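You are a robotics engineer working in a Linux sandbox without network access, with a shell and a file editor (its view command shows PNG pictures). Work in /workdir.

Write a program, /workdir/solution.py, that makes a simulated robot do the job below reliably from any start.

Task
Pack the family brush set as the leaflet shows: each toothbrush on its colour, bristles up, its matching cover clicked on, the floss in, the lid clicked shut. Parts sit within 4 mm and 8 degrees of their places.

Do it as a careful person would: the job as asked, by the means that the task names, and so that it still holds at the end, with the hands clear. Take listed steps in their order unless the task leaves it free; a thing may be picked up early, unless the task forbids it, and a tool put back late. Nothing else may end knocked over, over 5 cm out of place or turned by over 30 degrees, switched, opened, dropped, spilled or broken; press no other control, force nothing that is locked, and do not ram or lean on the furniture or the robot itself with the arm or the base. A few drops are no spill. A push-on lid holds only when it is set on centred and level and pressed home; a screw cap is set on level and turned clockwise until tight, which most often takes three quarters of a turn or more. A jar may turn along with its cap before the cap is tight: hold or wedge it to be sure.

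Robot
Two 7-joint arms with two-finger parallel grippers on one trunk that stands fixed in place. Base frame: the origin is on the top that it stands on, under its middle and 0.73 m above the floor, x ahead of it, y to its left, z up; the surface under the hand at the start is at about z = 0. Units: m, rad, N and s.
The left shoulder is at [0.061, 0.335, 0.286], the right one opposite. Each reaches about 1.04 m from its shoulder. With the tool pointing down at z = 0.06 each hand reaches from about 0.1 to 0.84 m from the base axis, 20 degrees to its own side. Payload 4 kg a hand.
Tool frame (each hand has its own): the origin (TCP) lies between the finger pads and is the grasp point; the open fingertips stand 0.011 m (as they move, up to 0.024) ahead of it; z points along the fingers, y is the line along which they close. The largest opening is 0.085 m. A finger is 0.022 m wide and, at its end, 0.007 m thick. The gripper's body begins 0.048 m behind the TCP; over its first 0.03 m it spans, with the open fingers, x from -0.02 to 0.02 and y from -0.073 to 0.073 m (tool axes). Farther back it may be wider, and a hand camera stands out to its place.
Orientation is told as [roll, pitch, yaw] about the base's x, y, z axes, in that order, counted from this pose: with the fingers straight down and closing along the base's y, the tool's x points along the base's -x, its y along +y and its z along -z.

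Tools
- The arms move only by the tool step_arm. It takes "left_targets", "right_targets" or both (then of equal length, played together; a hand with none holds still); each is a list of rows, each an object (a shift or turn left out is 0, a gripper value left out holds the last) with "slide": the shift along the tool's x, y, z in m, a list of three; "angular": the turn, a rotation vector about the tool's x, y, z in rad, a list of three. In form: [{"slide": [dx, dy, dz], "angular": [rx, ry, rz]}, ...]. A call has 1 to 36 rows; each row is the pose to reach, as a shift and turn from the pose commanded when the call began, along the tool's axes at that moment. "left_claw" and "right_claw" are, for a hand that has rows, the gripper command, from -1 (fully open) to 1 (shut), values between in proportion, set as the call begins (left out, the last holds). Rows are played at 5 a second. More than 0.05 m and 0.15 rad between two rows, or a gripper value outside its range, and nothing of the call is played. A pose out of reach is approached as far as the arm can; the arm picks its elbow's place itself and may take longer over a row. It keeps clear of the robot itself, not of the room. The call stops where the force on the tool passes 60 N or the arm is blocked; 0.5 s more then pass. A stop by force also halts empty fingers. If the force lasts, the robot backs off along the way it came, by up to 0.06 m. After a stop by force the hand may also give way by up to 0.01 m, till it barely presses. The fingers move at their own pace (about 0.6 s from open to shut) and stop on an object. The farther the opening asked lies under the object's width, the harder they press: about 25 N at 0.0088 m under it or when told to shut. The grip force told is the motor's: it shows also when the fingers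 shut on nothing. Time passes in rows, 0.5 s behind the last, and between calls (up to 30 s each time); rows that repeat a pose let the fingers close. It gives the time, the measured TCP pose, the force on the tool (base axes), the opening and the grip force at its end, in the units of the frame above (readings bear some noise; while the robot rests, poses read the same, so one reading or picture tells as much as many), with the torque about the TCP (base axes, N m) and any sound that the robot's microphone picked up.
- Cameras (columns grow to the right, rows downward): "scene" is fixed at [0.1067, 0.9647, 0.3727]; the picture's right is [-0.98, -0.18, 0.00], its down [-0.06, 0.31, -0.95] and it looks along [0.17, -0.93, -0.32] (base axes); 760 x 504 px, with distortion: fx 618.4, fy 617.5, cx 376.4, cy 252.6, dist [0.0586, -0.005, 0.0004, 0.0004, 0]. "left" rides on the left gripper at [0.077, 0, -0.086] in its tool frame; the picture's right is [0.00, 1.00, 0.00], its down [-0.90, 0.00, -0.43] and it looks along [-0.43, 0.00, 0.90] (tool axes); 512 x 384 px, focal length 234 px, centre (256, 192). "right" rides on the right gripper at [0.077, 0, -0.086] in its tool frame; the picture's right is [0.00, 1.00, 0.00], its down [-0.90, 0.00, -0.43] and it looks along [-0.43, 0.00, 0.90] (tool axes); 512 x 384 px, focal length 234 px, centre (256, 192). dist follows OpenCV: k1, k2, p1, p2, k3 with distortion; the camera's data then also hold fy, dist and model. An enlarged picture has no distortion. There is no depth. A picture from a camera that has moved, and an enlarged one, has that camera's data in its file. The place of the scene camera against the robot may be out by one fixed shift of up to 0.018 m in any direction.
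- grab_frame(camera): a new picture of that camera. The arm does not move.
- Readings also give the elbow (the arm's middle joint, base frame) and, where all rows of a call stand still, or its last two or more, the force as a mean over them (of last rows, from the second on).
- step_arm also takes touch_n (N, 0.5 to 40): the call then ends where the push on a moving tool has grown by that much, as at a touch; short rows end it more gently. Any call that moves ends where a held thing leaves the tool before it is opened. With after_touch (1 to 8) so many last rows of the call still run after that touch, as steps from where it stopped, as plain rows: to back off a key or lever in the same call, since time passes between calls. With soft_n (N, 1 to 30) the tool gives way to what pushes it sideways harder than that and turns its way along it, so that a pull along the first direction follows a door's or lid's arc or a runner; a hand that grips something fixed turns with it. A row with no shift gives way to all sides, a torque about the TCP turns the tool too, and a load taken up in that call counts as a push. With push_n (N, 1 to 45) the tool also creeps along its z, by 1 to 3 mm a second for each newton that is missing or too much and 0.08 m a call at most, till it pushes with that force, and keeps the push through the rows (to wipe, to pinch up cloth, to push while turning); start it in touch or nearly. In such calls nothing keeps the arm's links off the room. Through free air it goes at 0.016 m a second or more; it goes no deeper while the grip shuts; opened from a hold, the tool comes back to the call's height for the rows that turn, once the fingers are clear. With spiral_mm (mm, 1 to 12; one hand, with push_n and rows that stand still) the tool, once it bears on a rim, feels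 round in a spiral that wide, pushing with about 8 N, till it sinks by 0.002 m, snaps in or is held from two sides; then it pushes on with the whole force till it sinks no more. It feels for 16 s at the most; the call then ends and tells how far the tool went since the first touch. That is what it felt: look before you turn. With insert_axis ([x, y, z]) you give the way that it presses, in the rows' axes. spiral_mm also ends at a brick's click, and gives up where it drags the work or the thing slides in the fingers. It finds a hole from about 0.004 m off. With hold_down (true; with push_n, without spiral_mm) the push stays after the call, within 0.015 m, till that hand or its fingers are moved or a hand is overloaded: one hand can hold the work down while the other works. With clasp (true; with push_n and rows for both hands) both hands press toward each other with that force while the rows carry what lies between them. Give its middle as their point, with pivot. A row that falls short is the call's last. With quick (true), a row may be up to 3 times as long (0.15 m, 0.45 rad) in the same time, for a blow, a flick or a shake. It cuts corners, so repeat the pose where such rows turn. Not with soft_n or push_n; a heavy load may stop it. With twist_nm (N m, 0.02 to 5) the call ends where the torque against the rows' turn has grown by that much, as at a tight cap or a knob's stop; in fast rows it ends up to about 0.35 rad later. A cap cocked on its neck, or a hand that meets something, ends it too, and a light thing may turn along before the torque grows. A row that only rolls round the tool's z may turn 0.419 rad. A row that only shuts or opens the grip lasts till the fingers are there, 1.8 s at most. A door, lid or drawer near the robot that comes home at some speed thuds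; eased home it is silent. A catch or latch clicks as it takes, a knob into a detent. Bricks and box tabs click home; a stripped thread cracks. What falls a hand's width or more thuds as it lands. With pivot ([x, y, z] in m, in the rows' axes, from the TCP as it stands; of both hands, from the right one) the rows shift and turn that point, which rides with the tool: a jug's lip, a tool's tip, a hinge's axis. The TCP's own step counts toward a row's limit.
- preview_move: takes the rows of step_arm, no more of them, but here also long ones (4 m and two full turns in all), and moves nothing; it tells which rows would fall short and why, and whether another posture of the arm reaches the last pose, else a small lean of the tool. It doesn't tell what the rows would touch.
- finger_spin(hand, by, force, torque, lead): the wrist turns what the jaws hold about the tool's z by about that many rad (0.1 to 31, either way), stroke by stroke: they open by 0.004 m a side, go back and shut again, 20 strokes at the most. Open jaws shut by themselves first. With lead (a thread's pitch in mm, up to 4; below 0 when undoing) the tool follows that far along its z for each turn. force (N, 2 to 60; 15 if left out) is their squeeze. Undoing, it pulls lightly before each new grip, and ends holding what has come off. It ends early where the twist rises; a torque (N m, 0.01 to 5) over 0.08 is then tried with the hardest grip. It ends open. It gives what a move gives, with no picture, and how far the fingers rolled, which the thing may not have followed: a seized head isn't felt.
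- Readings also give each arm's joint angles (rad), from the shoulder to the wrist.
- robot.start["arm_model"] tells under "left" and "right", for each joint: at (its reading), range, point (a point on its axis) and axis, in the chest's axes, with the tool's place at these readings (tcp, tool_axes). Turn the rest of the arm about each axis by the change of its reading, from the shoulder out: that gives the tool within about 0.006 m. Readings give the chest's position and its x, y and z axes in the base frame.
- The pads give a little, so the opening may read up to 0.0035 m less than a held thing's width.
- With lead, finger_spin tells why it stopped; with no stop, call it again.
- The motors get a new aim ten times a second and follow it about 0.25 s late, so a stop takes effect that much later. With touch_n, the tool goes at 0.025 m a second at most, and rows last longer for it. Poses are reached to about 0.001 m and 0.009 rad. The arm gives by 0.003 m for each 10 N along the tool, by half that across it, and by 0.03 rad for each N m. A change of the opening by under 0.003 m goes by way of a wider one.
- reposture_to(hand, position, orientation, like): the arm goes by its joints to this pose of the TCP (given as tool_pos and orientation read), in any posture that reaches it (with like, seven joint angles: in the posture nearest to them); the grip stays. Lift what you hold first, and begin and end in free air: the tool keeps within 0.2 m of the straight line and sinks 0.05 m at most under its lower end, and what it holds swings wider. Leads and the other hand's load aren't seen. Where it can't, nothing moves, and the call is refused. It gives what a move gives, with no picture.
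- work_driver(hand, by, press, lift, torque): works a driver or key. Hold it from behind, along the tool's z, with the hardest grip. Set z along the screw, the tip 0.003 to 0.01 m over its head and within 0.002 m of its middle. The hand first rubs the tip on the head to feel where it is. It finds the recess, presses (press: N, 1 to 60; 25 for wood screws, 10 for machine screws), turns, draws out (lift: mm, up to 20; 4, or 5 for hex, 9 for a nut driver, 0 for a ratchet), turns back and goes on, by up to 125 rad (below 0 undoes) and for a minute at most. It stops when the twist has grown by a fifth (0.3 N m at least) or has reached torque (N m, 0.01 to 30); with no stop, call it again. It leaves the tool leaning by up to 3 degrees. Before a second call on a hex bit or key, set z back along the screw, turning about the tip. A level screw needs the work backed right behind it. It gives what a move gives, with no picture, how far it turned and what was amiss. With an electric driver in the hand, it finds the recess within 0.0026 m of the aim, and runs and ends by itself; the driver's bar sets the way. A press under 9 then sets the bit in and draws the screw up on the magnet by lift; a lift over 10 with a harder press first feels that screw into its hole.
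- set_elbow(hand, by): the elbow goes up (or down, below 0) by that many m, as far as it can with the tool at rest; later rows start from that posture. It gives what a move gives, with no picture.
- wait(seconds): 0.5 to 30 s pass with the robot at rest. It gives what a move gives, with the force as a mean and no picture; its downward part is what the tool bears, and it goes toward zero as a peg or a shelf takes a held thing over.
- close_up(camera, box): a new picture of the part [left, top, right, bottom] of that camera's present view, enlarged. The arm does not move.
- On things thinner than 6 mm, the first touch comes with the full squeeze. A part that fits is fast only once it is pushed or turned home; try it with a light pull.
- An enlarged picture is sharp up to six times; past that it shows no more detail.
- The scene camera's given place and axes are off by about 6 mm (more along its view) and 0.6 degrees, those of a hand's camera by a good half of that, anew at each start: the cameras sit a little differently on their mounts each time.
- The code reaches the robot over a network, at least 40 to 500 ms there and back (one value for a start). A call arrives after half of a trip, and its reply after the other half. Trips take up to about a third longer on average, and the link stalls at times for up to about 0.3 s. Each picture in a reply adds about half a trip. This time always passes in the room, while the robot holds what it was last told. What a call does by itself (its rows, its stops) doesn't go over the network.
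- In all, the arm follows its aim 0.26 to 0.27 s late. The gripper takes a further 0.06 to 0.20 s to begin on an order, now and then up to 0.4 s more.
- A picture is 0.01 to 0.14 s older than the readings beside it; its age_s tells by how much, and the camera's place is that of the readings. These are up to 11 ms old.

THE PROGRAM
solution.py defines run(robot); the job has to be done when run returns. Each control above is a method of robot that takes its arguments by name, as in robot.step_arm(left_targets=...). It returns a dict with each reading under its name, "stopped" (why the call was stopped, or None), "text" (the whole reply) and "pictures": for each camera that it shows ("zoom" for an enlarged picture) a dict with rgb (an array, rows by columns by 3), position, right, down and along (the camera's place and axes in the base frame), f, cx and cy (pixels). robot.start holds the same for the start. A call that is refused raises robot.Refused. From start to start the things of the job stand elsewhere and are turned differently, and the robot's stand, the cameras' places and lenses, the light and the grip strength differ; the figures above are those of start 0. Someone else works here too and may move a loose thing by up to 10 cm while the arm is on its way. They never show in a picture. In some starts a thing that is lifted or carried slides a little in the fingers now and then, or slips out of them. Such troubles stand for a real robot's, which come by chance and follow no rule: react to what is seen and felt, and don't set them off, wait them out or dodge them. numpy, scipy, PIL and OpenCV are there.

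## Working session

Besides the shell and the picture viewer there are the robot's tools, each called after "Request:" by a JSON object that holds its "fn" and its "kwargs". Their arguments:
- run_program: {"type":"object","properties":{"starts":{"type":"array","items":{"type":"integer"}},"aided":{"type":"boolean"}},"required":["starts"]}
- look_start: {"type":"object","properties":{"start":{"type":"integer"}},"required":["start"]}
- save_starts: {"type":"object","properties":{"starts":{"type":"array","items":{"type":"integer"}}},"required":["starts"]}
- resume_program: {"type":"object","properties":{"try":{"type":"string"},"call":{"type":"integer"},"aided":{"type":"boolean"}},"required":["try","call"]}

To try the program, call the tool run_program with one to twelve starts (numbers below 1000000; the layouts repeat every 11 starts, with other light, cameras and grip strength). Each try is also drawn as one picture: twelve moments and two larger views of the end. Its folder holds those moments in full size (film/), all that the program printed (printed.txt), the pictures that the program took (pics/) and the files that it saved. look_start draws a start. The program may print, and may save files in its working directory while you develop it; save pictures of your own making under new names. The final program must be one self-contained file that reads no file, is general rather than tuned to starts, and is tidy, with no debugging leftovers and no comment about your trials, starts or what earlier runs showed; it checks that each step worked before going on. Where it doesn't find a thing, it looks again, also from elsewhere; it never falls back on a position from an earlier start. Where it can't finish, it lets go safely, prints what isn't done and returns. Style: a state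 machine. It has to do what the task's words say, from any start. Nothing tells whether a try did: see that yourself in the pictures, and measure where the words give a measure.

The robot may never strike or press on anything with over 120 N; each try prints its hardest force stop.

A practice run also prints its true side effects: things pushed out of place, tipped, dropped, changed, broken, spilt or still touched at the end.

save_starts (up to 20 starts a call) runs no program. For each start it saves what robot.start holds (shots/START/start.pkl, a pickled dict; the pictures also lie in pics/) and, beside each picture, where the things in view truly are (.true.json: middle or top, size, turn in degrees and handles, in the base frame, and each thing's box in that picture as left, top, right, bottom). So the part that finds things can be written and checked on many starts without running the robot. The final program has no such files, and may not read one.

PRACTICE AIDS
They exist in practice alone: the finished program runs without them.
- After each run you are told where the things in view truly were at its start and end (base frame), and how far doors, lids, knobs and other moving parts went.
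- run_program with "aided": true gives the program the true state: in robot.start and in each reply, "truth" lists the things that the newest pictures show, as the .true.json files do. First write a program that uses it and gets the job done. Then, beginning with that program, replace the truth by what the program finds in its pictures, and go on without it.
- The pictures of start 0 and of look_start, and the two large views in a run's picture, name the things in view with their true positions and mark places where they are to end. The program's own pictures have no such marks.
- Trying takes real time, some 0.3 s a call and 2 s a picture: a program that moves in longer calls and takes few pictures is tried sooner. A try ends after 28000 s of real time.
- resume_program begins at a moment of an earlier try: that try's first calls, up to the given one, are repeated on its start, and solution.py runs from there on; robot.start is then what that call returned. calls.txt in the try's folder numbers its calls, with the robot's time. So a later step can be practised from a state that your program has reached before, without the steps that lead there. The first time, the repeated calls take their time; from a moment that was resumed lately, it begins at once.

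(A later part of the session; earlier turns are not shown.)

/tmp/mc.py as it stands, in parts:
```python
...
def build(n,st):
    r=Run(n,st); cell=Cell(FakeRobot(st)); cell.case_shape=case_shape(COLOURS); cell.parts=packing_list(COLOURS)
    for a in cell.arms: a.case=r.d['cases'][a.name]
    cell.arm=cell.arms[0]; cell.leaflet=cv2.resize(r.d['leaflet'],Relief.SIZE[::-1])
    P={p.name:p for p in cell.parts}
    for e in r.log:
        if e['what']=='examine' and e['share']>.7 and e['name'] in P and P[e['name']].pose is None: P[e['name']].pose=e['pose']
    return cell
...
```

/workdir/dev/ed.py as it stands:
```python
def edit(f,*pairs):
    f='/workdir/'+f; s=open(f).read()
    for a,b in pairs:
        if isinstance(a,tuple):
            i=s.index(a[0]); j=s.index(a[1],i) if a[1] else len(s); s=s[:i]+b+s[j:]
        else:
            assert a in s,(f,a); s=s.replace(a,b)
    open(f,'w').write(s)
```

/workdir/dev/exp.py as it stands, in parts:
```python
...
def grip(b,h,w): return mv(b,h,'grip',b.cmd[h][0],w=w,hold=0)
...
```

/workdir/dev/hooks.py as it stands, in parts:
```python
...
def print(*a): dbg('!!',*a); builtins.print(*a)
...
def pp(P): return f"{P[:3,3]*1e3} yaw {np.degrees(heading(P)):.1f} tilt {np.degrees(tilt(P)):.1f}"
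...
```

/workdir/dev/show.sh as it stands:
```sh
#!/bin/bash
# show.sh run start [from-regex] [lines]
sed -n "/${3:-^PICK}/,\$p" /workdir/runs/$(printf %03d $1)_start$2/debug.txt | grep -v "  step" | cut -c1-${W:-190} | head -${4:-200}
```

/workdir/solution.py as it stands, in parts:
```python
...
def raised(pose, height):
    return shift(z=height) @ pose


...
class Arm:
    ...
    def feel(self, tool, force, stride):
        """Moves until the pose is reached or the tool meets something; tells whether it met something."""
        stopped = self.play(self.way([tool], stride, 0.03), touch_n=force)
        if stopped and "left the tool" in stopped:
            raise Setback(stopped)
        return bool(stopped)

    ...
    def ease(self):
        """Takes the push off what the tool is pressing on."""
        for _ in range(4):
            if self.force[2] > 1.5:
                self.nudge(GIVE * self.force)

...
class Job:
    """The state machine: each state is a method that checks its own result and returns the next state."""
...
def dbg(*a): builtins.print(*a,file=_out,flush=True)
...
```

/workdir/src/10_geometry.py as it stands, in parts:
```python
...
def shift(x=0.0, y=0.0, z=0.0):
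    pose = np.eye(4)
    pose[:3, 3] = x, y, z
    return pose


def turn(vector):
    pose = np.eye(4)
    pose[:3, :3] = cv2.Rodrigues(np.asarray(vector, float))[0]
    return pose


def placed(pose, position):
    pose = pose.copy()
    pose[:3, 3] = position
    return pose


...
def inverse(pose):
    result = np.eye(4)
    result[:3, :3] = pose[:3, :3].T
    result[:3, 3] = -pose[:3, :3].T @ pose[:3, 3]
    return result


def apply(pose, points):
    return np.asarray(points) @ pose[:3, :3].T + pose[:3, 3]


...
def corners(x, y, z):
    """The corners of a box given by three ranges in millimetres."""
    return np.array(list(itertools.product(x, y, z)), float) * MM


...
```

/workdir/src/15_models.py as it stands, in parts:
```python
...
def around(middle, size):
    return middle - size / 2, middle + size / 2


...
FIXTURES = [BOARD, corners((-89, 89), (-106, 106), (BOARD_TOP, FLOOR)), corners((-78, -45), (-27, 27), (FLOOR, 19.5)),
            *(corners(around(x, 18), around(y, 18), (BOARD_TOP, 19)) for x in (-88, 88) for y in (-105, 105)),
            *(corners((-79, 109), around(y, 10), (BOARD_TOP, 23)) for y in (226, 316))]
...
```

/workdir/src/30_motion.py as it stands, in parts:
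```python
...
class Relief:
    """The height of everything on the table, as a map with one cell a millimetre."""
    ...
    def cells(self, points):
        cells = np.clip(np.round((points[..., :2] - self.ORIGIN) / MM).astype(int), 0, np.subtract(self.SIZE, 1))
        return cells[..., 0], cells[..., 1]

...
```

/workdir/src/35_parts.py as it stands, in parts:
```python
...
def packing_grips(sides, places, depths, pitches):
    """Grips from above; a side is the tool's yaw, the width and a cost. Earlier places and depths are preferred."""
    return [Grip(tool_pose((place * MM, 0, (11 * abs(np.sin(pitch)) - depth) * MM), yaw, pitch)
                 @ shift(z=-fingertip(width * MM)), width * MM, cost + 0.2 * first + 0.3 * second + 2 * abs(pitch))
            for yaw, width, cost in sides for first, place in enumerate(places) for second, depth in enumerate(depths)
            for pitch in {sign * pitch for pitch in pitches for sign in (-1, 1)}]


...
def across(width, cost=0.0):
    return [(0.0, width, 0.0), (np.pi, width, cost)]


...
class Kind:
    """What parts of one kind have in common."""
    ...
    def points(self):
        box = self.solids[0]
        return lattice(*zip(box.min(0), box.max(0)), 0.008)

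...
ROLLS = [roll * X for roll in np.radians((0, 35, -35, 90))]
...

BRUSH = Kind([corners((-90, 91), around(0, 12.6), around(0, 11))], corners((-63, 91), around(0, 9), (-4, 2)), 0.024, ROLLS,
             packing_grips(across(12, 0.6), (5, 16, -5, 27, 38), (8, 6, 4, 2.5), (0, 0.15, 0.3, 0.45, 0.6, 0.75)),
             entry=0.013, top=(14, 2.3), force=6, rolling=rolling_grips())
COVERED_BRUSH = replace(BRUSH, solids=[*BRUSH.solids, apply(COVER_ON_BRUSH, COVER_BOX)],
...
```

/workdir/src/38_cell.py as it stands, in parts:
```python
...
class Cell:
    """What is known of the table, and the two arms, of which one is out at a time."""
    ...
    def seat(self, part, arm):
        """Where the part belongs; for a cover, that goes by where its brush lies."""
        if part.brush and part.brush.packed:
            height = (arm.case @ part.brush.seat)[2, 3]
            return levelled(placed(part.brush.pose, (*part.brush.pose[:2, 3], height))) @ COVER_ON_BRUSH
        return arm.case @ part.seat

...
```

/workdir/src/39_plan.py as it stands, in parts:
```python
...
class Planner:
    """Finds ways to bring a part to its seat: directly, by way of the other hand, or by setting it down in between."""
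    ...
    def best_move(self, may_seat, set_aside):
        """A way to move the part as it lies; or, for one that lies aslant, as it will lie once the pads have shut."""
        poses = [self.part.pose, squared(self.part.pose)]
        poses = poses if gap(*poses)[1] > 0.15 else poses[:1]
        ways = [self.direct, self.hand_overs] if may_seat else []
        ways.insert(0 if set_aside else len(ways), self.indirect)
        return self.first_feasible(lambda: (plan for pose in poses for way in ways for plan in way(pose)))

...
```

```bash
cd /workdir && cp -r src keep/src_c && cat > /tmp/e.py <<'EOF'
from ed import edit
edit('src/35_parts.py',
 ('''BRUSH = Kind([corners((-90, 91), around(0, 12.6), around(0, 11))], corners((-63, 91), around(0, 9), (-4, 2)), 0.024, ROLLS,
             packing_grips(across(12, 0.6), (5, 16, -5, 27, 38), (8, 6, 4, 2.5), (0, 0.15, 0.3, 0.45, 0.6, 0.75)),
''','''BRUSH = Kind([corners((-90, 91), around(0, 12.6), (-5.5, 2.7)), corners((-90, -63), around(0, 12.6), around(0, 11))],
             corners((-63, 91), around(0, 9), (-4, 2)), 0.024, ROLLS,
             packing_grips(across(12, 0.6), (5, 16, -5, 27, 38, 50, -16, 62), (8, 6, 4, 2.5), np.arange(0, 0.8, 0.15)),
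'''))
EOF
./py /tmp/e.py; cat /tmp/mc4.py; W=200 dev/show.sh 30 34 'green' 60 | tail -60
```

```text
exec(open('/tmp/mc.py').read().split("if __name__")[0])
def job2(st,seed):
    rng=np.random.default_rng(seed); cell=build(28,st); k=int(rng.integers(4,9)); part=cell.parts[k]
    for p in cell.parts[:k]: p.pose=cell.arm.case@p.seat; p.packed=True
    case=cell.arm.case
    solids=[apply(case,s) for s in FIXTURES+[p.points for p in cell.case_shape]]+[apply(p.pose,pc.points) for p in cell.parts[:k] for pc in p.shape]
    rel=Relief(solids,0); box=part.kind.solids[0]; pts=lattice(*zip(box.min(0),box.max(0)),.002)
    def height(P): 
        q=apply(P,pts); return P[2,3]+(rel.height[rel.cells(q)]-q[:,2]).max()
    P=case@shift(rng.uniform(-.085,.085),rng.uniform(-.1,.06),0)@placed(turn(Rotation.random(random_state=seed).as_rotvec()),(0,0,0))
    h=height(P)
    for i in range(1500):
        s=np.r_[rng.normal(size=2)*.0007,0]; Q=placed(turn(rng.normal(size=3)*.05)@P,P[:3,3]+s); g=height(Q)
        if g<h-1e-5: P,h=Q,g
    part.pose=placed(P,(*P[:2,3],h)); D=inverse(case)@part.pose; where=pp(D)+f' xz {D[2,0]:.2f} yz {D[2,1]:.2f}'; t=time.time()
    plan=next(Planner(cell,part).plans(True,False),None)
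    print(st,seed,part.name,where,'NONE' if plan is None else f'{plan.cost:.1f} w {plan.grip.width*1e3:.0f} seats {plan.seats}',round(time.time()-t,1),flush=True)
for i in range(int(sys.argv[1]),int(sys.argv[2])): job2((23,26,27,28,29,30)[i%6],i)
SEARCH green brush call 89 t 117
   examine green brush pics [20, 21, 22] [214.9 428.   25.8] yaw 90.0 tilt 0.0 share 0.92/875 TRUE [215. 429.  26.] yaw -90.0 tilt 0
SEARCH pink brush call 99 t 126
   examine pink brush pics [23, 24, 25] [365.  428.1  26.3] yaw 90.0 tilt 0.0 share 0.95/857 TRUE [365. 429.  26.] yaw -90.0 tilt 0
SEARCH blue brush call 109 t 136
   examine blue brush pics [26, 27, 28] [264.9 427.9  25.4] yaw 90.0 tilt 0.0 share 0.94/859 TRUE [265. 429.  26.] yaw -90.0 tilt 0
SEARCH orange cover call 119 t 145
   examine orange cover pics [29, 30, 31] [427.8 421.2  16.6] yaw 103.3 tilt 0.0 share 1.00/346 TRUE [428. 422.  17.] yaw 103.0 tilt 0
SEARCH green cover call 129 t 154
   examine green cover pics [32, 33, 34] [280.9 303.1  16. ] yaw -175.7 tilt 0.0 share 0.95/350 TRUE [281. 304.  17.] yaw -176.0 tilt 0
SEARCH pink cover call 139 t 163
   examine pink cover pics [35, 36, 37] [454.5 170.   14.9] yaw -46.8 tilt 27.6 share 0.99/347 TRUE [455. 171.  15.] yaw 133.0 tilt 28
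SEARCH blue cover call 149 t 172
   examine blue cover pics [38, 39, 40] [419.7  82.9  16.2] yaw 28.5 tilt 0.0 share 0.81/349 TRUE [420.  84.  17.] yaw 29.0 tilt 0
SEARCH floss call 159 t 178
      preview 162 ['right_targets'] (row 34: the arm would meet the other arm; short by 0.022 m and 0.0 rad; another posture of the arm reaches the last pos
      preview 163 ['right_targets'] (row 35: the arm would meet the other arm; short by 0.02 m and 0.0 rad; another posture of the arm reaches the last pose
      preview 164 ['right_targets'] (row 34: the arm would meet the other arm; short by 0.059 m and 0.0 rad; another posture of the arm reaches the last pos
      preview 165 ['right_targets'] (row 34: the arm would meet the other arm; short by 0.007 m and 0.0 rad; another posture of the arm reaches the last pos
      preview 166 ['right_targets'] (row 33: the arm would meet the other arm; short by 0.013 m and 0.0 rad; no clear posture reaches the last pose from her
      preview 167 ['right_targets'] (row 34: the arm would meet the other arm; short by 0.02 m and 0.0 rad; no clear posture reaches the last pose from here
   unwind right [-0.443, 0.286, 0.885, 1.574, -0.227, 1.389, 0.248] [-1.093, 0.227, 0.024, 1.557, -0.007, 1.358, 0.009] 4
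   examine floss pics [41, 42, 43] [ 84.9 231.4   9.1] yaw -174.8 tilt 0.0 share 0.96/621 TRUE [ 85. 231.   9.] yaw -175.0 tilt 0
SEARCH lid call 183 t 205
   examine lid pics [44, 45, 46] [ 331.1 -158.9   46.4] yaw 30.3 tilt 0.0 share 1.00/424 TRUE [ 331. -159.   32.] yaw 30.0 tilt 0
   plan left cost 1.5 grip [ 1.4  0.  17.4] z [0.15, 0.0, -0.99] x [-0.99, 0.0, -0.15] w 12 open 28 SEAT (5 calls)
PICK orange brush call 198 t 221
   unwind left [-0.483, 0.274, 0.843, 1.581, -0.213, 1.377, 0.25] [-1.091, 0.232, 0.026, 1.548, -0.007, 1.367, 0.019] 4
   pick orange brush pics [47] [ 0.2 -0.1  0. ] rot [-0.  0. -0.] share 0.94/324 TRUE [315. 429.  26.] yaw -90.0 tilt 0 bias [ 0.4  0.1 -0.3]
SEAT orange brush call 210 t 238
   in hand: chosen [0.1 0.1 0.2] rot [-0.   0.2 -0. ] ['0.88', '0.89', '0.89', '0.89'] slid [0.1 0.1 0.4] rot [-0.   0.6 -0. ] pic 48 est [247.1 169.   54.9] yaw 90.0 tilt 0.3 TRUE [247. 170.  55.] ya
VERIFY orange brush call 223 t 253
   unwind left [-0.188, 0.243, -0.906, 2.238, 0.035, 0.778, 1.712] [-1.091, 0.229, 0.024, 1.553, -0.003, 1.36, 0.017] 8
   unwind left [-0.613, 0.096, -0.874, 2.351, -0.089, 0.829, 2.241] [-1.1, 0.227, 0.014, 1.557, -0.003, 1.356, 0.016] 10
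   verify orange brush pics [49, 50, 51] seat[ 0.2  1.1 -0.2] rot [-0.   0.   0.2] share 0.91/433 TRUE [247. 170.  26.] yaw -90.0 tilt 0
   plan right cost 1.7 grip [-2.1  0.  18.2] z [0.3, -0.0, -0.96] x [0.96, -0.0, 0.3] w 12 open 28 SEAT (6 calls)
PICK green brush call 249 t 299
   pick green brush pics [52] [ 1.  -0.5 -0. ] rot [-0. -0.  0.] share 0.90/277 TRUE [215. 429.  26.] yaw -90.0 tilt 0 bias [-0.1  0.2 -0. ]
SEAT green brush call 258 t 315
   INJECTED DROP at row 9 of 12 [266.  216.3  54.3] yaw 90.1 tilt 0.3
!! Could not put it in its place and press it home (green brush): the held thing left the tool (injected)
RECOVER green brush call 262 t 320
VERIFY green brush call 264 t 322
SEARCH green brush call 274 t 327
   examine green brush pics [56, 57, 58] [267.7 208.1  34. ] yaw 90.2 tilt 0.0 share 0.92/703 TRUE [268. 208.  33.] yaw -90.0 tilt 1
   examine green brush pics [59, 60, 61] [267.8 208.2  33.1] yaw 90.2 tilt 0.0 share 0.88/748 TRUE [268. 208.  33.] yaw -90.0 tilt 1
   no plan 0 calls
MAKE_ROOM green brush call 294 t 341
!! Could not make room for the hand (green brush): no grip reaches it
RECOVER green brush call 294 t 341
SEARCH green brush call 295 t 346
   examine green brush pics [62, 63, 64] [267.8 208.1  33.5] yaw 90.2 tilt 0.0 share 0.89/746 TRUE [268. 208.  33.] yaw -90.0 tilt 1
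   no plan 0 calls
MAKE_ROOM green brush call 305 t 350
   no plan 0 calls
!! Could not make room for the hand (green brush): no grip reaches it
RECOVER green brush call 305 t 350
SEARCH green brush call 306 t 355
   examine green brush pics [65, 66, 67] [267.6 208.3  33.8] yaw 90.2 tilt 0.0 share 0.89/751 TRUE [268. 208.  33.] yaw -90.0 tilt 1
   no plan 0 calls
```

```bash
cd /workdir && ./build && cat /tmp/mc.py | head -50
```

```text
from lib import *
import multiprocessing as mp
cv2.setNumThreads(1)
class FakeRobot:
    def __init__(s,st): s.start=pickle.load(open(f'/workdir/shots/{st%11}/start.pkl','rb'))
def build(n,st):
    r=Run(n,st); cell=Cell(FakeRobot(st)); cell.case_shape=case_shape(COLOURS); cell.parts=packing_list(COLOURS)
    for a in cell.arms: a.case=r.d['cases'][a.name]
    cell.arm=cell.arms[0]; cell.leaflet=cv2.resize(r.d['leaflet'],Relief.SIZE[::-1])
    P={p.name:p for p in cell.parts}
    for e in r.log:
        if e['what']=='examine' and e['share']>.7 and e['name'] in P and P[e['name']].pose is None: P[e['name']].pose=e['pose']
    return cell
def chain(cell,part):
    out=[]
    for hop in range(6):
        plan=next(Planner(cell,part).plans(True,False),None)
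        if plan is None: return out+['NONE']
        out.append(f'{plan.cost:.1f}')
        if plan.seats or plan.onward: return out
        T=plan.target; up=np.argmax(abs(T[2,:3])); v=T[:3,up]*np.sign(T[2,up]); part.pose=Planner(cell,part).resting(placed(turn(swing(v,Z))@T,T[:3,3]))
    return out+['NONE']
def job(a):
    st,seed=a; rng=np.random.default_rng(seed); cell=build(28,st); k=int(rng.integers(4,9)); part=cell.parts[k]
    for p in cell.parts[:k]: p.pose=cell.arm.case@p.seat; p.packed=True
    rel=cell.relief(part); box=part.kind.solids[0]; foot=lattice(*zip(box.min(0)-.001,box.max(0)+.001),.003)
    for i in range(500):
        s=rng.random(); spot=s*part.pose[:3,3]+(1-s)*(cell.arm.case@part.seat)[:3,3]+rng.normal(size=3)*.035
        roll=rng.choice([0,90,180,270]); pose=shift(*spot[:2])@turn(rng.uniform(0,6.28)*Z)@turn(np.radians(roll)*X)
        h=rel.height[rel.cells(apply(pose,foot))]
        if np.ptp(h)<.001 and h.max()<.015: break
    else: return
    part.pose=raised(pose,h.max()-apply(pose,box)[:,2].min()); where=pp(inverse(cell.arm.case)@part.pose); t=time.time()
    c=chain(cell,part)
    return st,seed,part.name,where,c,round(time.time()-t,1)
if __name__=='__main__':
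    jobs=[(st,100*st+i) for st in (23,26,27,28,29,30) for i in range(int(sys.argv[1]))]
    res=[r for r in mp.Pool().map(job,jobs,1) if r]
    for r in res:
        if 'NONE' in r[4] or r[5]>15: print(*r)
    print(len(res),sum('NONE' in r[4] for r in res),np.bincount([len(r[4]) for r in res]))
```

```bash
cd /workdir && cat > /tmp/mc5.py <<'EOF'
exec(open('/tmp/mc.py').read().split("if __name__")[0])
Cell.can_reach=lambda *a: True
def job2(st,seed):
    rng=np.random.default_rng(seed); cell=build(28,st); k=int(rng.integers(0,4)); part=cell.parts[k]
    for p in cell.parts[:k]: p.pose=cell.arm.case@p.seat; p.packed=True
    case=cell.arm.case
    solids=[apply(case,s) for s in FIXTURES+[p.points for p in cell.case_shape]]+[apply(p.pose,pc.points) for p in cell.parts[:k] for pc in p.shape]
    rel=Relief(solids,0)
    pts=np.concatenate([np.r_[pc.points,*( (1-s)*pc.points[:12]+s*pc.points[12:24] for s in np.arange(.1,1,.1))] if len(pc.points)==24 else pc.points for pc in part.shape])
    def height(P): 
        q=apply(P,pts); return P[2,3]+(rel.height[rel.cells(q)]-q[:,2]).max()
    P=case@shift(rng.normal()*.02,rng.normal()*.025,0)@part.seat@turn(rng.normal()*.15*Z)@turn(rng.choice([0,0,1,2,3])*np.pi/2*X)
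    h=height(P)
    for i in range(800):
        s=np.r_[rng.normal(size=2)*.0003,0]; Q=placed(P@turn(rng.normal(size=3)*(.05,.008,.003)),P[:3,3]+s); g=height(Q)
        if g<h-1e-5: P,h=Q,g
    part.pose=placed(P,(*P[:2,3],h)); D=inverse(case@part.seat)@part.pose; where=pp(D)+f' xz {D[2,0]:.2f} yz {D[2,1]:.2f}'; t=time.time()
    plan=Planner(cell,part).best_move(True,False)
    print(st,seed,part.name,where,'NONE' if plan is None else f'{plan.cost:.1f} x {plan.grip.tool[0,3]*1e3:.0f} w {plan.grip.width*1e3:.0f} seats {plan.seats} ho {plan.onward is not None}',round(time.time()-t,1),flush=True)
cell=build(30,34); cell.parts[0].pose=cell.arm.case@cell.parts[0].seat; cell.parts[0].packed=True
part=cell.parts[1]; part.pose=shift(.2678,.2082,.0335)@turn(np.radians(90.2)*Z)
plan=Planner(cell,part).best_move(True,False); print('34:',plan and (plan.cost,pp(plan.grip.tool),plan.seats,plan.opening))
for i in range(int(sys.argv[1]),int(sys.argv[2])): job2((23,26,27,28,29,30)[i%6],i)
EOF
timeout 550 ./py /tmp/mc5.py 0 60
```

```text
34: (np.float64(1.3449386722388716), '[ 1.41  0.   21.37] yaw 180.0 tilt 171.4', True, 0.028)
23 0 blue brush [15.38  0.57  1.97] yaw -0.7 tilt 169.9 xz 0.03 yz -0.17 3.0 x -15 w 12 seats False ho True 0.1
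26 1 green brush [  9.25 -20.69   1.27] yaw -9.5 tilt 133.4 xz 0.04 yz 0.73 1.9 x 38 w 8 seats False ho True 0.1
27 2 blue brush [-10.24   9.73   9.2 ] yaw -22.1 tilt 18.7 xz -0.02 yz 0.32 0.9 x 16 w 12 seats True ho False 0.3
28 3 blue brush [10.71 51.59 10.08] yaw -5.4 tilt 9.8 xz -0.03 yz 0.17 0.9 x 5 w 12 seats True ho False 0.2
29 4 pink brush [42.42 -0.52  4.36] yaw -0.2 tilt 113.3 xz 0.06 yz -0.92 -0.7 x -15 w 8 seats False ho True 0.1
30 5 pink brush [-3.05 22.85  7.43] yaw 8.3 tilt 129.2 xz -0.01 yz -0.78 -3.1 x 50 w 8 seats False ho True 0.3
23 6 green brush [-55.97 -30.52   0.09] yaw -0.3 tilt 169.1 xz -0.09 yz 0.17 1.6 x 50 w 12 seats False ho True 0.1
26 7 blue brush [-7.32 -3.29 -2.69] yaw -9.7 tilt 138.2 xz -0.08 yz 0.66 2.9 x -39 w 12 seats False ho True 0.3
27 8 pink brush [-33.18  28.72   8.79] yaw -2.1 tilt 10.3 xz -0.01 yz -0.18 1.5 x 27 w 12 seats True ho False 0.1
28 9 green brush [-44.47  -3.64  -1.07] yaw 10.5 tilt 170.1 xz -0.08 yz -0.15 2.2 x -15 w 12 seats False ho True 0.1
29 10 blue brush [-24.57  16.87  -0.28] yaw -0.9 tilt 90.3 xz -0.09 yz -1.00 NONE 0.2
30 11 orange brush [ 30.75 -26.62   9.07] yaw -4.8 tilt 10.1 xz -0.02 yz 0.17 0.0 x 5 w 12 seats True ho False 0.3
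23 12 pink brush [ 18.77 -21.98   9.14] yaw 6.8 tilt 9.9 xz -0.01 yz -0.17 0.4 x 1 w 12 seats True ho False 0.3
26 13 blue brush [24.81 60.24  7.73] yaw 3.1 tilt 111.6 xz -0.00 yz -0.93 0.5 x -15 w 8 seats False ho True 0.1
27 14 orange brush [-36.05  24.45  -0.96] yaw -23.4 tilt 172.5 xz -0.11 yz 0.07 2.6 x -15 w 12 seats False ho True 0.1
28 15 blue brush [-35.14 -15.99   5.97] yaw -7.6 tilt 179.1 xz -0.02 yz -0.00 0.8 x 50 w 12 seats False ho True 0.1
29 16 pink brush [22.29 -7.88 -0.02] yaw 9.7 tilt 104.9 xz 0.08 yz 0.96 0.7 x -15 w 8 seats False ho True 0.1
30 17 pink brush [-10.49  -2.84  -2.49] yaw -9.3 tilt 145.2 xz -0.03 yz 0.57 0.8 x 50 w 12 seats False ho True 0.3
23 18 blue brush [16.52 22.64  8.45] yaw -9.4 tilt 10.6 xz 0.00 yz -0.18 2.1 x -12 w 12 seats True ho False 0.1
26 19 pink brush [ 10.02 -22.17   2.02] yaw -10.5 tilt 109.7 xz 0.03 yz 0.94 6.2 x -8 w 8 seats False ho True 0.1
27 20 blue brush [ 35.03 -22.57   7.85] yaw 1.6 tilt 8.5 xz 0.00 yz 0.15 0.4 x 1 w 12 seats True ho False 0.3
28 21 green brush [-44.69 -34.94  -1.12] yaw 14.4 tilt 167.9 xz -0.08 yz -0.19 1.2 x 50 w 12 seats False ho True 0.1
29 22 blue brush [-28.67  28.95   8.58] yaw -9.8 tilt 66.9 xz -0.02 yz -0.92 -3.0 x 50 w 8 seats False ho True 0.2
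30 23 orange brush [-4.51 -4.61 -0.75] yaw -18.4 tilt 117.3 xz -0.01 yz -0.89 -0.0 x 50 w 8 seats False ho True 0.1
23 24 green brush [-32.13   0.87   0.41] yaw -6.1 tilt 9.6 xz -0.05 yz -0.16 2.3 x 31 w 12 seats True ho False 0.2
26 25 pink brush [-13.05  -4.68   0.61] yaw -18.5 tilt 66.7 xz -0.02 yz 0.92 0.1 x 50 w 8 seats False ho True 0.2
27 26 blue brush [30.33 65.27  7.19] yaw 9.6 tilt 120.3 xz 0.00 yz 0.86 1.8 x -32 w 8 seats False ho True 0.1
28 27 orange brush [ 26.6  -15.12   8.03] yaw -8.8 tilt 165.9 xz 0.01 yz 0.24 2.4 x -15 w 12 seats False ho True 0.1
29 28 pink brush [-4.92 -2.27 -1.32] yaw -9.5 tilt 137.3 xz 0.01 yz -0.68 1.6 x 50 w 12 seats False ho True 0.3
30 29 blue brush [-2.95  0.44 -0.17] yaw -0.4 tilt 13.8 xz -0.00 yz -0.24 1.4 x 5 w 12 seats True ho False 0.2
23 30 orange brush [-25.09 -16.37  -0.32] yaw 0.8 tilt 46.6 xz -0.08 yz 0.72 4.6 x -25 w 8 seats False ho True 0.2
26 31 pink brush [10.09 -4.8  -2.14] yaw -8.5 tilt 119.6 xz -0.03 yz -0.87 0.6 x -15 w 8 seats False ho True 0.1
27 32 blue brush [ -0.01 -13.21   8.95] yaw 5.9 tilt 7.7 xz 0.04 yz -0.13 0.3 x 5 w 12 seats True ho False 0.4
28 33 blue brush [12.97 13.45 -0.63] yaw 1.2 tilt 101.9 xz 0.07 yz 0.98 2.7 x 45 w 8 seats False ho True 0.1
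29 34 orange brush [60.44 26.82  4.31] yaw 4.1 tilt 5.1 xz 0.09 yz 0.01 1.5 x 27 w 12 seats True ho False 0.4
30 35 orange brush [ 28.64 -21.83   0.67] yaw 8.4 tilt 117.0 xz 0.07 yz 0.89 0.5 x -15 w 8 seats False ho True 0.1
23 36 green brush [-8.14 -0.3   0.63] yaw -1.3 tilt 67.0 xz -0.01 yz 0.92 0.1 x 50 w 8 seats False ho True 0.1
26 37 orange brush [-35.05  16.17   1.5 ] yaw 4.4 tilt 175.2 xz -0.08 yz -0.00 2.8 x -15 w 12 seats False ho True 0.1
27 38 orange brush [ 2.72 -2.6   1.14] yaw 0.6 tilt 124.5 xz 0.04 yz 0.82 -0.4 x 38 w 8 seats False ho True 0.1
28 39 blue brush [ 5.14 -6.39 -0.64] yaw -8.5 tilt 100.0 xz -0.03 yz 0.98 1.4 x -1 w 8 seats False ho True 0.1
29 40 pink brush [-18.36  20.55   7.49] yaw 6.0 tilt 130.6 xz -0.01 yz -0.76 3.8 x -29 w 12 seats False ho True 0.1
30 41 pink brush [  0.79 -10.07  -1.56] yaw 9.1 tilt 120.3 xz 0.01 yz -0.86 -1.4 x 43 w 8 seats False ho True 0.1
23 42 orange brush [17.09 20.81 -1.73] yaw 7.3 tilt 176.1 xz 0.07 yz 0.02 2.7 x -22 w 12 seats False ho True 0.2
26 43 pink brush [-14.59 -13.55   7.14] yaw -8.1 tilt 166.7 xz -0.01 yz -0.23 0.9 x 50 w 12 seats False ho True 0.1
27 44 pink brush [10.53  5.82 -1.28] yaw 10.5 tilt 90.5 xz -0.03 yz -1.00 -1.7 x -15 w 8 seats False ho True 0.1
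28 45 blue brush [-5.2  16.    2.68] yaw 6.0 tilt 113.3 xz 0.10 yz 0.91 0.2 x 50 w 8 seats False ho True 0.1
29 46 pink brush [ -5.61 -26.26  -2.59] yaw 9.7 tilt 140.5 xz -0.05 yz -0.63 1.6 x 50 w 12 seats False ho True 0.3
30 47 orange brush [-47.04  -0.81   6.99] yaw -18.0 tilt 166.6 xz 0.06 yz 0.23 1.1 x 50 w 12 seats False ho True 0.1
23 48 orange brush [  3.95 -23.8   -1.19] yaw 9.3 tilt 67.1 xz -0.07 yz -0.92 -0.3 x 31 w 8 seats False ho True 0.1
26 49 orange brush [  8.44 -36.65  -1.85] yaw -9.5 tilt 70.2 xz -0.07 yz 0.94 0.3 x -15 w 8 seats False ho True 0.1
27 50 blue brush [16.28  9.67  6.94] yaw -12.3 tilt 161.2 xz -0.04 yz 0.32 3.0 x 31 w 12 seats False ho True 0.1
28 51 green brush [ 3.27  5.72 -2.74] yaw 9.7 tilt 127.8 xz -0.07 yz -0.79 NONE 0.2
29 52 blue brush [-1.17 -1.7  -1.23] yaw 1.6 tilt 130.1 xz -0.01 yz 0.76 -1.2 x 50 w 8 seats False ho True 0.3
30 53 blue brush [24.69 21.3   8.34] yaw -7.5 tilt 62.7 xz -0.01 yz -0.89 -2.2 x -15 w 8 seats False ho True 0.2
23 54 green brush [30.56  4.64  9.24] yaw 15.7 tilt 12.1 xz -0.02 yz 0.21 0.4 x 1 w 12 seats True ho False 0.3
26 55 blue brush [-5.95 57.7   7.86] yaw 14.3 tilt 170.4 xz -0.03 yz -0.16 1.5 x 50 w 12 seats False ho True 0.1
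27 56 green brush [45.17 -7.12  6.96] yaw 5.7 tilt 158.2 xz -0.00 yz 0.37 2.3 x -15 w 12 seats False ho True 0.1
28 57 orange brush [37.14 -6.19  4.33] yaw 10.7 tilt 146.3 xz 0.01 yz 0.55 2.3 x -22 w 12 seats False ho True 0.2
29 58 pink brush [-48.02   6.02   0.97] yaw -12.4 tilt 113.0 xz -0.07 yz -0.92 -0.1 x 50 w 8 seats False ho True 0.1
30 59 blue brush [ 46.93 -37.19  -7.32] yaw 1.1 tilt 149.0 xz 0.02 yz -0.52 3.1 x 69 w 12 seats False ho True 0.1
```

```bash
cd /workdir && cat dev/inject_drop.py; cat dev/inject_lid.py; cat dev/only.py; cat dev/hooks.py | head -120
```

```text
# ---- practice drops of our own making
RNG=np.random.default_rng(); DROPPED=[]; _fo=Arm.follow; CARRY=[False]; TIMES=1; LATE=0
_ca=Job.carry
def carry(self,pose):
    CARRY[0]=DROPPED.count(self.part.name)<TIMES and any(o in self.part.name for o in DROP) and RNG.random()<CHANCE
    try: _ca(self,pose)
    finally: CARRY[0]=False
Job.carry=carry
def follow(self,rows,opening=None):
    if CARRY[0] and len(rows)>3:
        CARRY[0]=False; DROPPED.append(JOB[0].part.name); k=RNG.integers(1,len(rows))
        over=[i for i,r in enumerate(rows) if i and (np.abs(apply(inverse(self.case)@r@JOB[0].held,np.zeros(3))[:2])<(.1,.115)).all()]
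        if over and RNG.random()<LATE: k=RNG.choice(over)
        _fo(self,rows[:k]); dbg('   INJECTED DROP at row',k,'of',len(rows),pp(self.pose@JOB[0].held)); self.play(self.way(rows[k:k+3],.025),min(self.opening+.02,.085))
        self.set_fingers(0.0)
        raise Setback('the held thing left the tool (injected)')
    return _fo(self,rows,opening)
Arm.follow=follow

# ---- a wrong in-hand estimate on the first attempt
_lh2=Job.look_in_hand; RNG=np.random.default_rng(); DONE=[0]
def look_wrong(self):
    _lh2(self)
    if self.part.kind is LID and DONE[0]<TIMES:
        DONE[0]+=1; a=RNG.uniform(0,2*np.pi); d=OFF*np.array([np.cos(a),np.sin(a),0]); self.held=self.held@shift(*d); dbg('   INJECTED',d*1e3)
Job.look_in_hand=look_wrong
_fr=Arm.feel_round
def feel_round(self,f):
    _fr(self,f); dbg('   SPIRAL',self.link.reply['stopped'])
Arm.feel_round=feel_round

# ---- practise only some parts; the rest are mere obstacles
_cb=Job.calibrate
def calibrate_only(self):
    st=_cb(self); cell=self.cell
    for p in [p for p in cell.parts if not any(o in p.name for o in ONLY)]:
        t=TRUTH.get({'floss':'floss dispenser','lid':'brush case lid'}.get(p.name,p.name.replace('brush','toothbrush').replace('cover','head cover')))
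        if t:
            pose=shift(*t['centre'])@turn(np.radians(t['yaw'])*Z)@shift(z=.0146*(p.name=='lid'))
            if p.name=='lid': p.pose=pose; p.packed=True; p.skip=True; continue
            FIXTURES.extend(apply(inverse(cell.arm.case)@pose,s) for s in p.kind.solids)
        cell.parts.remove(p)
    return st
Job.calibrate=calibrate_only
_vf=Job.verify
def verify_only(self):
    lid=self.cell.lid; skip=getattr(lid,'skip',False)
    if skip: lid.packed=False
    try: return _vf(self)
    finally:
        if skip: lid.packed=True
Job.verify=verify_only


# ---- development hooks
import pickle, time, traceback, sys
np.set_printoptions(linewidth=200,suppress=True,precision=1)
import builtins; _out=open('debug.txt','w')
def dbg(*a): builtins.print(*a,file=_out,flush=True)
def print(*a): dbg('!!',*a); builtins.print(*a)
LOG=[]; PICS=[]; T0=time.time()
def pp(P): return f"{P[:3,3]*1e3} yaw {np.degrees(heading(P)):.1f} tilt {np.degrees(tilt(P)):.1f}"
def pd(A,B):
    D=inverse(A)@B; return f"{D[:3,3]*1e3} rot {np.degrees(rotation_vector(D))}"
_call=Link.ask; NCALL=[0]; LINK=[None]; TRUTH={}; VERB=[False]
def call(self,control,**a):
    LINK[0]=self; NCALL[0]+=1
    try: r=_call(self,control,**a)
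    except Setback as e: dbg('      REFUSED',e); raise
    if control=='preview_move' and 'fall short' in r['text']: dbg('      preview',NCALL[0],list(a),r['text'][r['text'].find('('):][:120].replace('\n',' '))
    for t in r.get('truth') or []: TRUTH[t['name']]=t
    if VERB[0] and control=='step_arm':
        n='left' if 'left_targets' in a else 'right'
        dbg('      step',NCALL[0],np.array(r[n+'_tool_pos'])*1e3,'F',np.array(r[n+'_wrist_force']),'w',round(r[n+'_grip_width']*1e3,1),(r['stopped'] or '')[:30],r.get('heard') or '')
    elif r.get('heard'): dbg('      heard',r['heard'],'t',r.get('clock'))
    return r
Link.ask=call
_pl=Arm.play
def play(self,rows,opening=None,**o):
    a=self.pose
    try: return _pl(self,rows,opening,**o)
    except Setback as e:
        dbg('      SHORT',e,'from',pp(a),'to',pp(rows[-1]),'at',pp(self.pose),len(rows),'rows q',np.round(self.reading('joint angles'),2).tolist()); raise
Arm.play=play
def verbose(cls,name):
    f=getattr(cls,name)
    def g(self,*a,**k):
        old=VERB[0]; VERB[0]=True
        if name=='feel': dbg('      step',name,(a[0]@inverse(self.bias))[:3,3]*1e3)
        if name=='steer': dbg('      step',name,(a[0]-self.pose[:3,3]+self.told_pose[:3,3])*1e3)
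        try: return f(self,*a,**k)
        finally: VERB[0]=old
    setattr(cls,name,g)
for _n in ('feel','press','ease','set_fingers','steer','feel_round'): verbose(Arm,_n)
_pi=Picture.__init__
def pinit(self,shot,arm,scenery=()):
    self.no=len(PICS)
    PICS.append(dict(arm=arm.name,opening=arm.opening,mount=arm.mount,gains=arm.gains,scenery=[(p.points,p.tint) for p in scenery],truth=arm.link.reply.get('truth')))
    _pi(self,shot,arm,scenery)
Picture.__init__=pinit
def truth(name):
    name=name.replace('covered ',''); t=TRUTH.get({'floss':'floss dispenser','lid':'brush case lid'}.get(name,name.replace('brush','toothbrush').replace('cover','head cover')))
    return f"TRUE {np.array(t['centre'])*1e3} yaw {t['yaw']} tilt {t['tilt']}" if t else ''
def owner(shape): return next((p.name for p in JOB[0].cell.parts if p.shape is shape),'case')
_bf=best_fit
def best_fit(pictures,shape,guesses,spread=FREE,flips=()):
    f=_bf(pictures,shape,guesses,spread,flips); n=owner(shape); who=sys._getframe(1).f_code.co_name.replace('locate','examine')
    part=next(p for p in JOB[0].cell.parts if p.name==n)
    rel=min((w for w in part.ways_round(JOB[0].cell.arm.case@part.seat)),key=lambda w:gap(w,f.pose)[1])
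    where=('seat'+pd(rel,f.pose)) if gap(rel,f.pose)[0]<.015 else pp(f.pose)
    if who!='verify' or part is JOB[0].part or part is JOB[0].part.brush or f.share<.75 or gap(rel,f.pose)[0]>.002 or not np.isclose(f.pose[2,2],1): dbg(f'   {who} {n} pics {[p.no for p in pictures]} {where} share {f.share:.2f}/{f.sought}',truth(n))
    LOG.append(dict(what=who,pics=[p.no for p in pictures],name=n,guesses=guesses,pose=f.pose,share=f.share))
    return f
_fit=fit
def fit(pictures,shape,guess,spread=FREE,reaches=WIDE_SEARCH+NARROW_SEARCH,axes=None):
    f=_fit(pictures,shape,guess,spread,reaches,axes); fr=sys._getframe(1); who=fr.f_code.co_name
    if who=='<genexpr>': who=fr.f_back.f_code.co_name
    if who in('pick','look_in_hand','look_at_brush','verify','recheck'):
        n=owner(shape); ref=pictures[0].tool@JOB[0].held if who=='look_in_hand' else guess
        if who!='look_in_hand' and (n!='case' or f.share<.8): dbg(f'   {who} {n} pics {[p.no for p in pictures]} {pd(ref,f.pose)} share {f.share:.2f}/{f.sought}',truth(n)+f' bias {pictures[0].arm.bias[:3,3]*1e3}' if who=='pick' else '')
        LOG.append(dict(what=who,pics=[p.no for p in pictures],name=n,guesses=[guess],axes=axes,spread=spread,pose=f.pose,share=f.share))
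    return f
_cal=calibrate
def calibrate(pictures,shape,case):
    m,c,s=_cal(pictures,shape,case); dbg('  calibrated',pictures[0].arm.name,len(pictures),m[:3,3]*1e3,rotation_vector(m)*1e3,pp(c),round(s,3)); return m,c,s
JOB=[None]
def staged(name):
    f=getattr(Job,name)
    def g(self):
        JOB[0]=self
        if name not in('choose','devise'): dbg(name.upper(),self.part.name if self.part else '',f"call {NCALL[0]} t {self.cell.link.reply['clock']:.0f}")
        return f(self)
    setattr(Job,name,g)
for _s in State:
    if hasattr(Job,_s.name.lower()): staged(_s.name.lower())
_mp=Planner.first_feasible
def make_plan(self,plans):
    t=time.time(); n=NCALL[0]; plan=_mp(self,plans)
    if plan is None: dbg('   no plan',NCALL[0]-n,'calls'); return None
    g=plan.grip.tool
    dbg('   plan',plan.arm.name,f'cost {plan.cost:.1f} grip',g[:3,3]*1e3,'z',np.round(g[:3,2],2).tolist(),'x',np.round(g[:3,0],2).tolist(),f'w {plan.grip.width*1e3:.0f} open {plan.opening*1e3:.0f}','SEAT' if plan.seats else 'to '+pp(plan.target)+(f' ONWARD {plan.onward.grip.tool[:3,3]*1e3} z {np.round(plan.onward.grip.tool[:3,2],2).tolist()}' if plan.onward else ''),f'({NCALL[0]-n} calls)'); return plan
Planner.first_feasible=make_plan
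_lh=Job.look_in_hand
def look_in_hand(self):
    a=self.held
    try: _lh(self)
    finally: dbg('   in hand: chosen',pd(a,self.held),[f"{l['share']:.2f}" for l in LOG[-4:]],'slid',pd(self.plan.arm.pose@a,max(LOG[-3:],key=lambda l:l['share'])['pose']),'pic',len(PICS)-1,'est',pp(self.plan.arm.pose@self.held),truth(self.part.name))
Job.look_in_hand=look_in_hand
_uw=Cell.unwind
def unwind(self,arm):
    q=arm.reading('joint angles'); t=self.link.reply['clock']; _uw(self,arm); dbg('   unwind',arm.name,q,arm.reading('joint angles'),round(self.link.reply['clock']-t))
Cell.unwind=unwind
def save(cell):
    pickle.dump(dict(log=LOG,pics=PICS,mounts={a.name:a.mount for a in cell.arms},gains={a.name:a.gains for a in cell.arms},cases={a.name:a.case for a in cell.arms},
      leaflet=None if cell.leaflet is None else cell.leaflet[::4,::4]),open('log.pkl','wb'))
    dbg('calls',NCALL[0],'pics',len(PICS),'clock',cell.link.reply['clock'],'real',round(time.time()-T0))
def run(robot):
    job=Job(robot)
    try: job.run()
    except Exception: dbg(traceback.format_exc()); raise
    finally: save(job.cell)
```

```bash
cd /workdir && cat > dev/inject_weak.py <<'EOF'

# ---- the first push of some parts is left out
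_ph=Job.push_home; WEAKENED=[]
def push_home(self,tool):
    if any(o in self.part.name for o in WEAK) and self.part.name not in WEAKENED and 'covered' not in self.part.name:
        WEAKENED.append(self.part.name); self.verified=False; dbg('   INJECTED no push')
        self.plan.arm.feel(raised(tool,0.0005),2.0,0.0015); self.plan.arm.ease(); return
    _ph(self,tool)
Job.push_home=push_home
EOF
./build; cat dev/inject_weak.py >> solution.py; echo "WEAK=['orange cover','pink cover','blue cover','lid']" >> solution.py
```

```text
(no output)
```

Request:
{"fn": "run_program", "kwargs": {"starts": [1,5,9], "aided": true}}

```text
start 1: the program ran to its end; ended at 842 s after 770 calls; force stops 0; side effects: none; picture: runs/031_start1/film.png
truly, at the start (base frame, m): blue toothbrush middle [0.265, 0.429, 0.026], turned -90.0 degrees; pink toothbrush middle [0.365, 0.429, 0.026], turned -90.0 degrees; green toothbrush middle [0.215, 0.429, 0.026], turned -90.0 degrees; orange toothbrush middle [0.315, 0.429, 0.026], turned -90.0 degrees; floss dispenser middle [0.085, 0.231, 0.009], turned -175.0 degrees; blue head cover middle [0.42, 0.084, 0.017], turned 29.0 degrees; pink head cover middle [0.455, 0.171, 0.015], turned 133.0 degrees; green head cover middle [0.281, 0.304, 0.017], turned -176.0 degrees; orange head cover middle [0.428, 0.422, 0.017], turned 103.0 degrees; brush case lid middle [0.331, -0.159, 0.032], turned 30.0 degrees; brush set leaflet middle [0.603, 0.283, 0.133], turned -88.0 degrees; brush set board middle [0.31, 0.17, 0.012], turned -90.0 degrees; brush case middle [0.275, 0.17, 0.019], turned -90.0 degrees; slip printer middle [0.425, 0.94, 0.064], turned -90.0 degrees
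truly, at the end (base frame, m): blue toothbrush middle [0.338, 0.169, 0.026], turned -90.0 degrees; pink toothbrush middle [0.307, 0.168, 0.026], turned -90.0 degrees; green toothbrush middle [0.278, 0.169, 0.026], turned -90.0 degrees; orange toothbrush middle [0.248, 0.17, 0.026], turned -91.0 degrees; floss dispenser middle [0.085, 0.231, 0.009], turned -175.0 degrees; blue head cover middle [0.42, 0.084, 0.017], turned 29.0 degrees; pink head cover middle [0.455, 0.171, 0.015], turned 133.0 degrees; green head cover middle [0.281, 0.304, 0.017], turned -176.0 degrees; orange head cover middle [0.246, 0.093, 0.029], turned 89.0 degrees; brush case lid middle [0.331, -0.159, 0.032], turned 30.0 degrees
Could not put it in its place and press it home (orange cover): it has slipped
Could not put it in its place and press it home (orange brush): it cannot be made out in the hand
Could not put it in its place and press it home (orange brush): it cannot be made out in the hand
Could not take it (orange cover): it is no longer where it was
Could not put it in its place and press it home (orange cover): its brush is not where it was
Could not put it in its place and press it home (orange cover): its brush is not where it was
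Not packed: orange cover, green cover, pink cover, blue cover, floss, lid.

start 5: the program ran to its end; ended at 837 s after 730 calls; force stops 0; side effects: none; picture: runs/031_start5/film.png
truly, at the start (base frame, m): blue toothbrush middle [0.265, 0.329, 0.026], turned -90.0 degrees; pink toothbrush middle [0.365, 0.329, 0.026], turned -90.0 degrees; green toothbrush middle [0.215, 0.329, 0.026], turned -90.0 degrees; orange toothbrush middle [0.315, 0.329, 0.026], turned -90.0 degrees; floss dispenser middle [0.161, 0.242, 0.017], turned -150.0 degrees; pink head cover middle [0.181, 0.354, 0.017], turned -69.0 degrees; green head cover middle [0.334, 0.209, 0.017], turned -13.0 degrees; orange head cover middle [0.466, 0.192, 0.011], turned -65.0 degrees; brush case lid middle [0.36, -0.22, 0.032], turned -85.0 degrees; brush set board middle [0.31, 0.07, 0.012], turned -90.0 degrees; brush case middle [0.275, 0.07, 0.019], turned -90.0 degrees; brush set leaflet middle [0.61, 0.059, 0.133], turned -90.0 degrees; slip printer middle [0.425, 0.84, 0.064], turned -90.0 degrees; blue plug middle [0.258, 0.772, 0.006], turned -90.0 degrees
truly, at the end (base frame, m): blue toothbrush middle [0.338, 0.069, 0.026], turned -90.0 degrees; pink toothbrush middle [0.308, 0.067, 0.026], turned -91.0 degrees; green toothbrush middle [0.278, 0.068, 0.026], turned -91.0 degrees; orange toothbrush middle [0.248, 0.071, 0.026], turned -90.0 degrees; floss dispenser middle [0.215, 0.069, 0.023], turned -90.0 degrees; blue head cover middle [0.338, -0.008, 0.028], turned 89.0 degrees; pink head cover middle [0.307, -0.01, 0.028], turned -91.0 degrees; green head cover middle [0.277, -0.008, 0.028], turned -91.0 degrees; orange head cover middle [0.247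, -0.006, 0.028], turned -91.0 degrees; brush case lid middle [0.275, 0.069, 0.037], turned 90.0 degrees
The set is packed and the lid has clicked shut.

start 9: the program ran to its end; ended at 922 s after 821 calls; force stops 0; side effects: none; picture: runs/031_start9/film.png
truly, at the start (base frame, m): blue toothbrush middle [0.265, 0.429, 0.026], turned -90.0 degrees; pink toothbrush middle [0.365, 0.429, 0.026], turned -90.0 degrees; green toothbrush middle [0.215, 0.429, 0.026], turned -90.0 degrees; orange toothbrush middle [0.315, 0.429, 0.026], turned -90.0 degrees; floss dispenser middle [0.108, 0.106, 0.009], turned 70.0 degrees; blue head cover middle [0.389, 0.308, 0.017], turned 94.0 degrees; pink head cover middle [0.435, 0.349, 0.017], turned 7.0 degrees; green head cover middle [0.398, -0.014, 0.017], turned -116.0 degrees; orange head cover middle [0.418, -0.081, 0.017], turned 27.0 degrees; brush case lid middle [0.241, -0.113, 0.032], turned -15.0 degrees; brush set board middle [0.31, 0.17, 0.012], turned -90.0 degrees; brush case middle [0.275, 0.17, 0.019], turned -90.0 degrees; brush set leaflet middle [0.598, 0.207, 0.133], turned -94.0 degrees
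truly, at the end (base frame, m): blue toothbrush middle [0.338, 0.17, 0.026], turned -90.0 degrees; pink toothbrush middle [0.308, 0.171, 0.026], turned -90.0 degrees; green toothbrush middle [0.277, 0.169, 0.026], turned -90.0 degrees; orange toothbrush middle [0.248, 0.17, 0.026], turned -90.0 degrees; floss dispenser middle [0.214, 0.17, 0.023], turned -90.0 degrees; blue head cover middle [0.337, 0.093, 0.028], turned 89.0 degrees; pink head cover middle [0.308, 0.094, 0.028], turned -92.0 degrees; green head cover middle [0.277, 0.092, 0.028], turned 90.0 degrees; orange head cover middle [0.248, 0.093, 0.028], turned 90.0 degrees; brush case lid middle [0.275, 0.169, 0.036], turned 90.0 degrees
Could not put it in its place and press it home (pink cover): its brush is not where it was
Could not take it (pink brush): the fingers met something
Could not put it in its place and press it home (pink brush): it cannot be made out in the hand
The set is packed and the lid has clicked shut.
```

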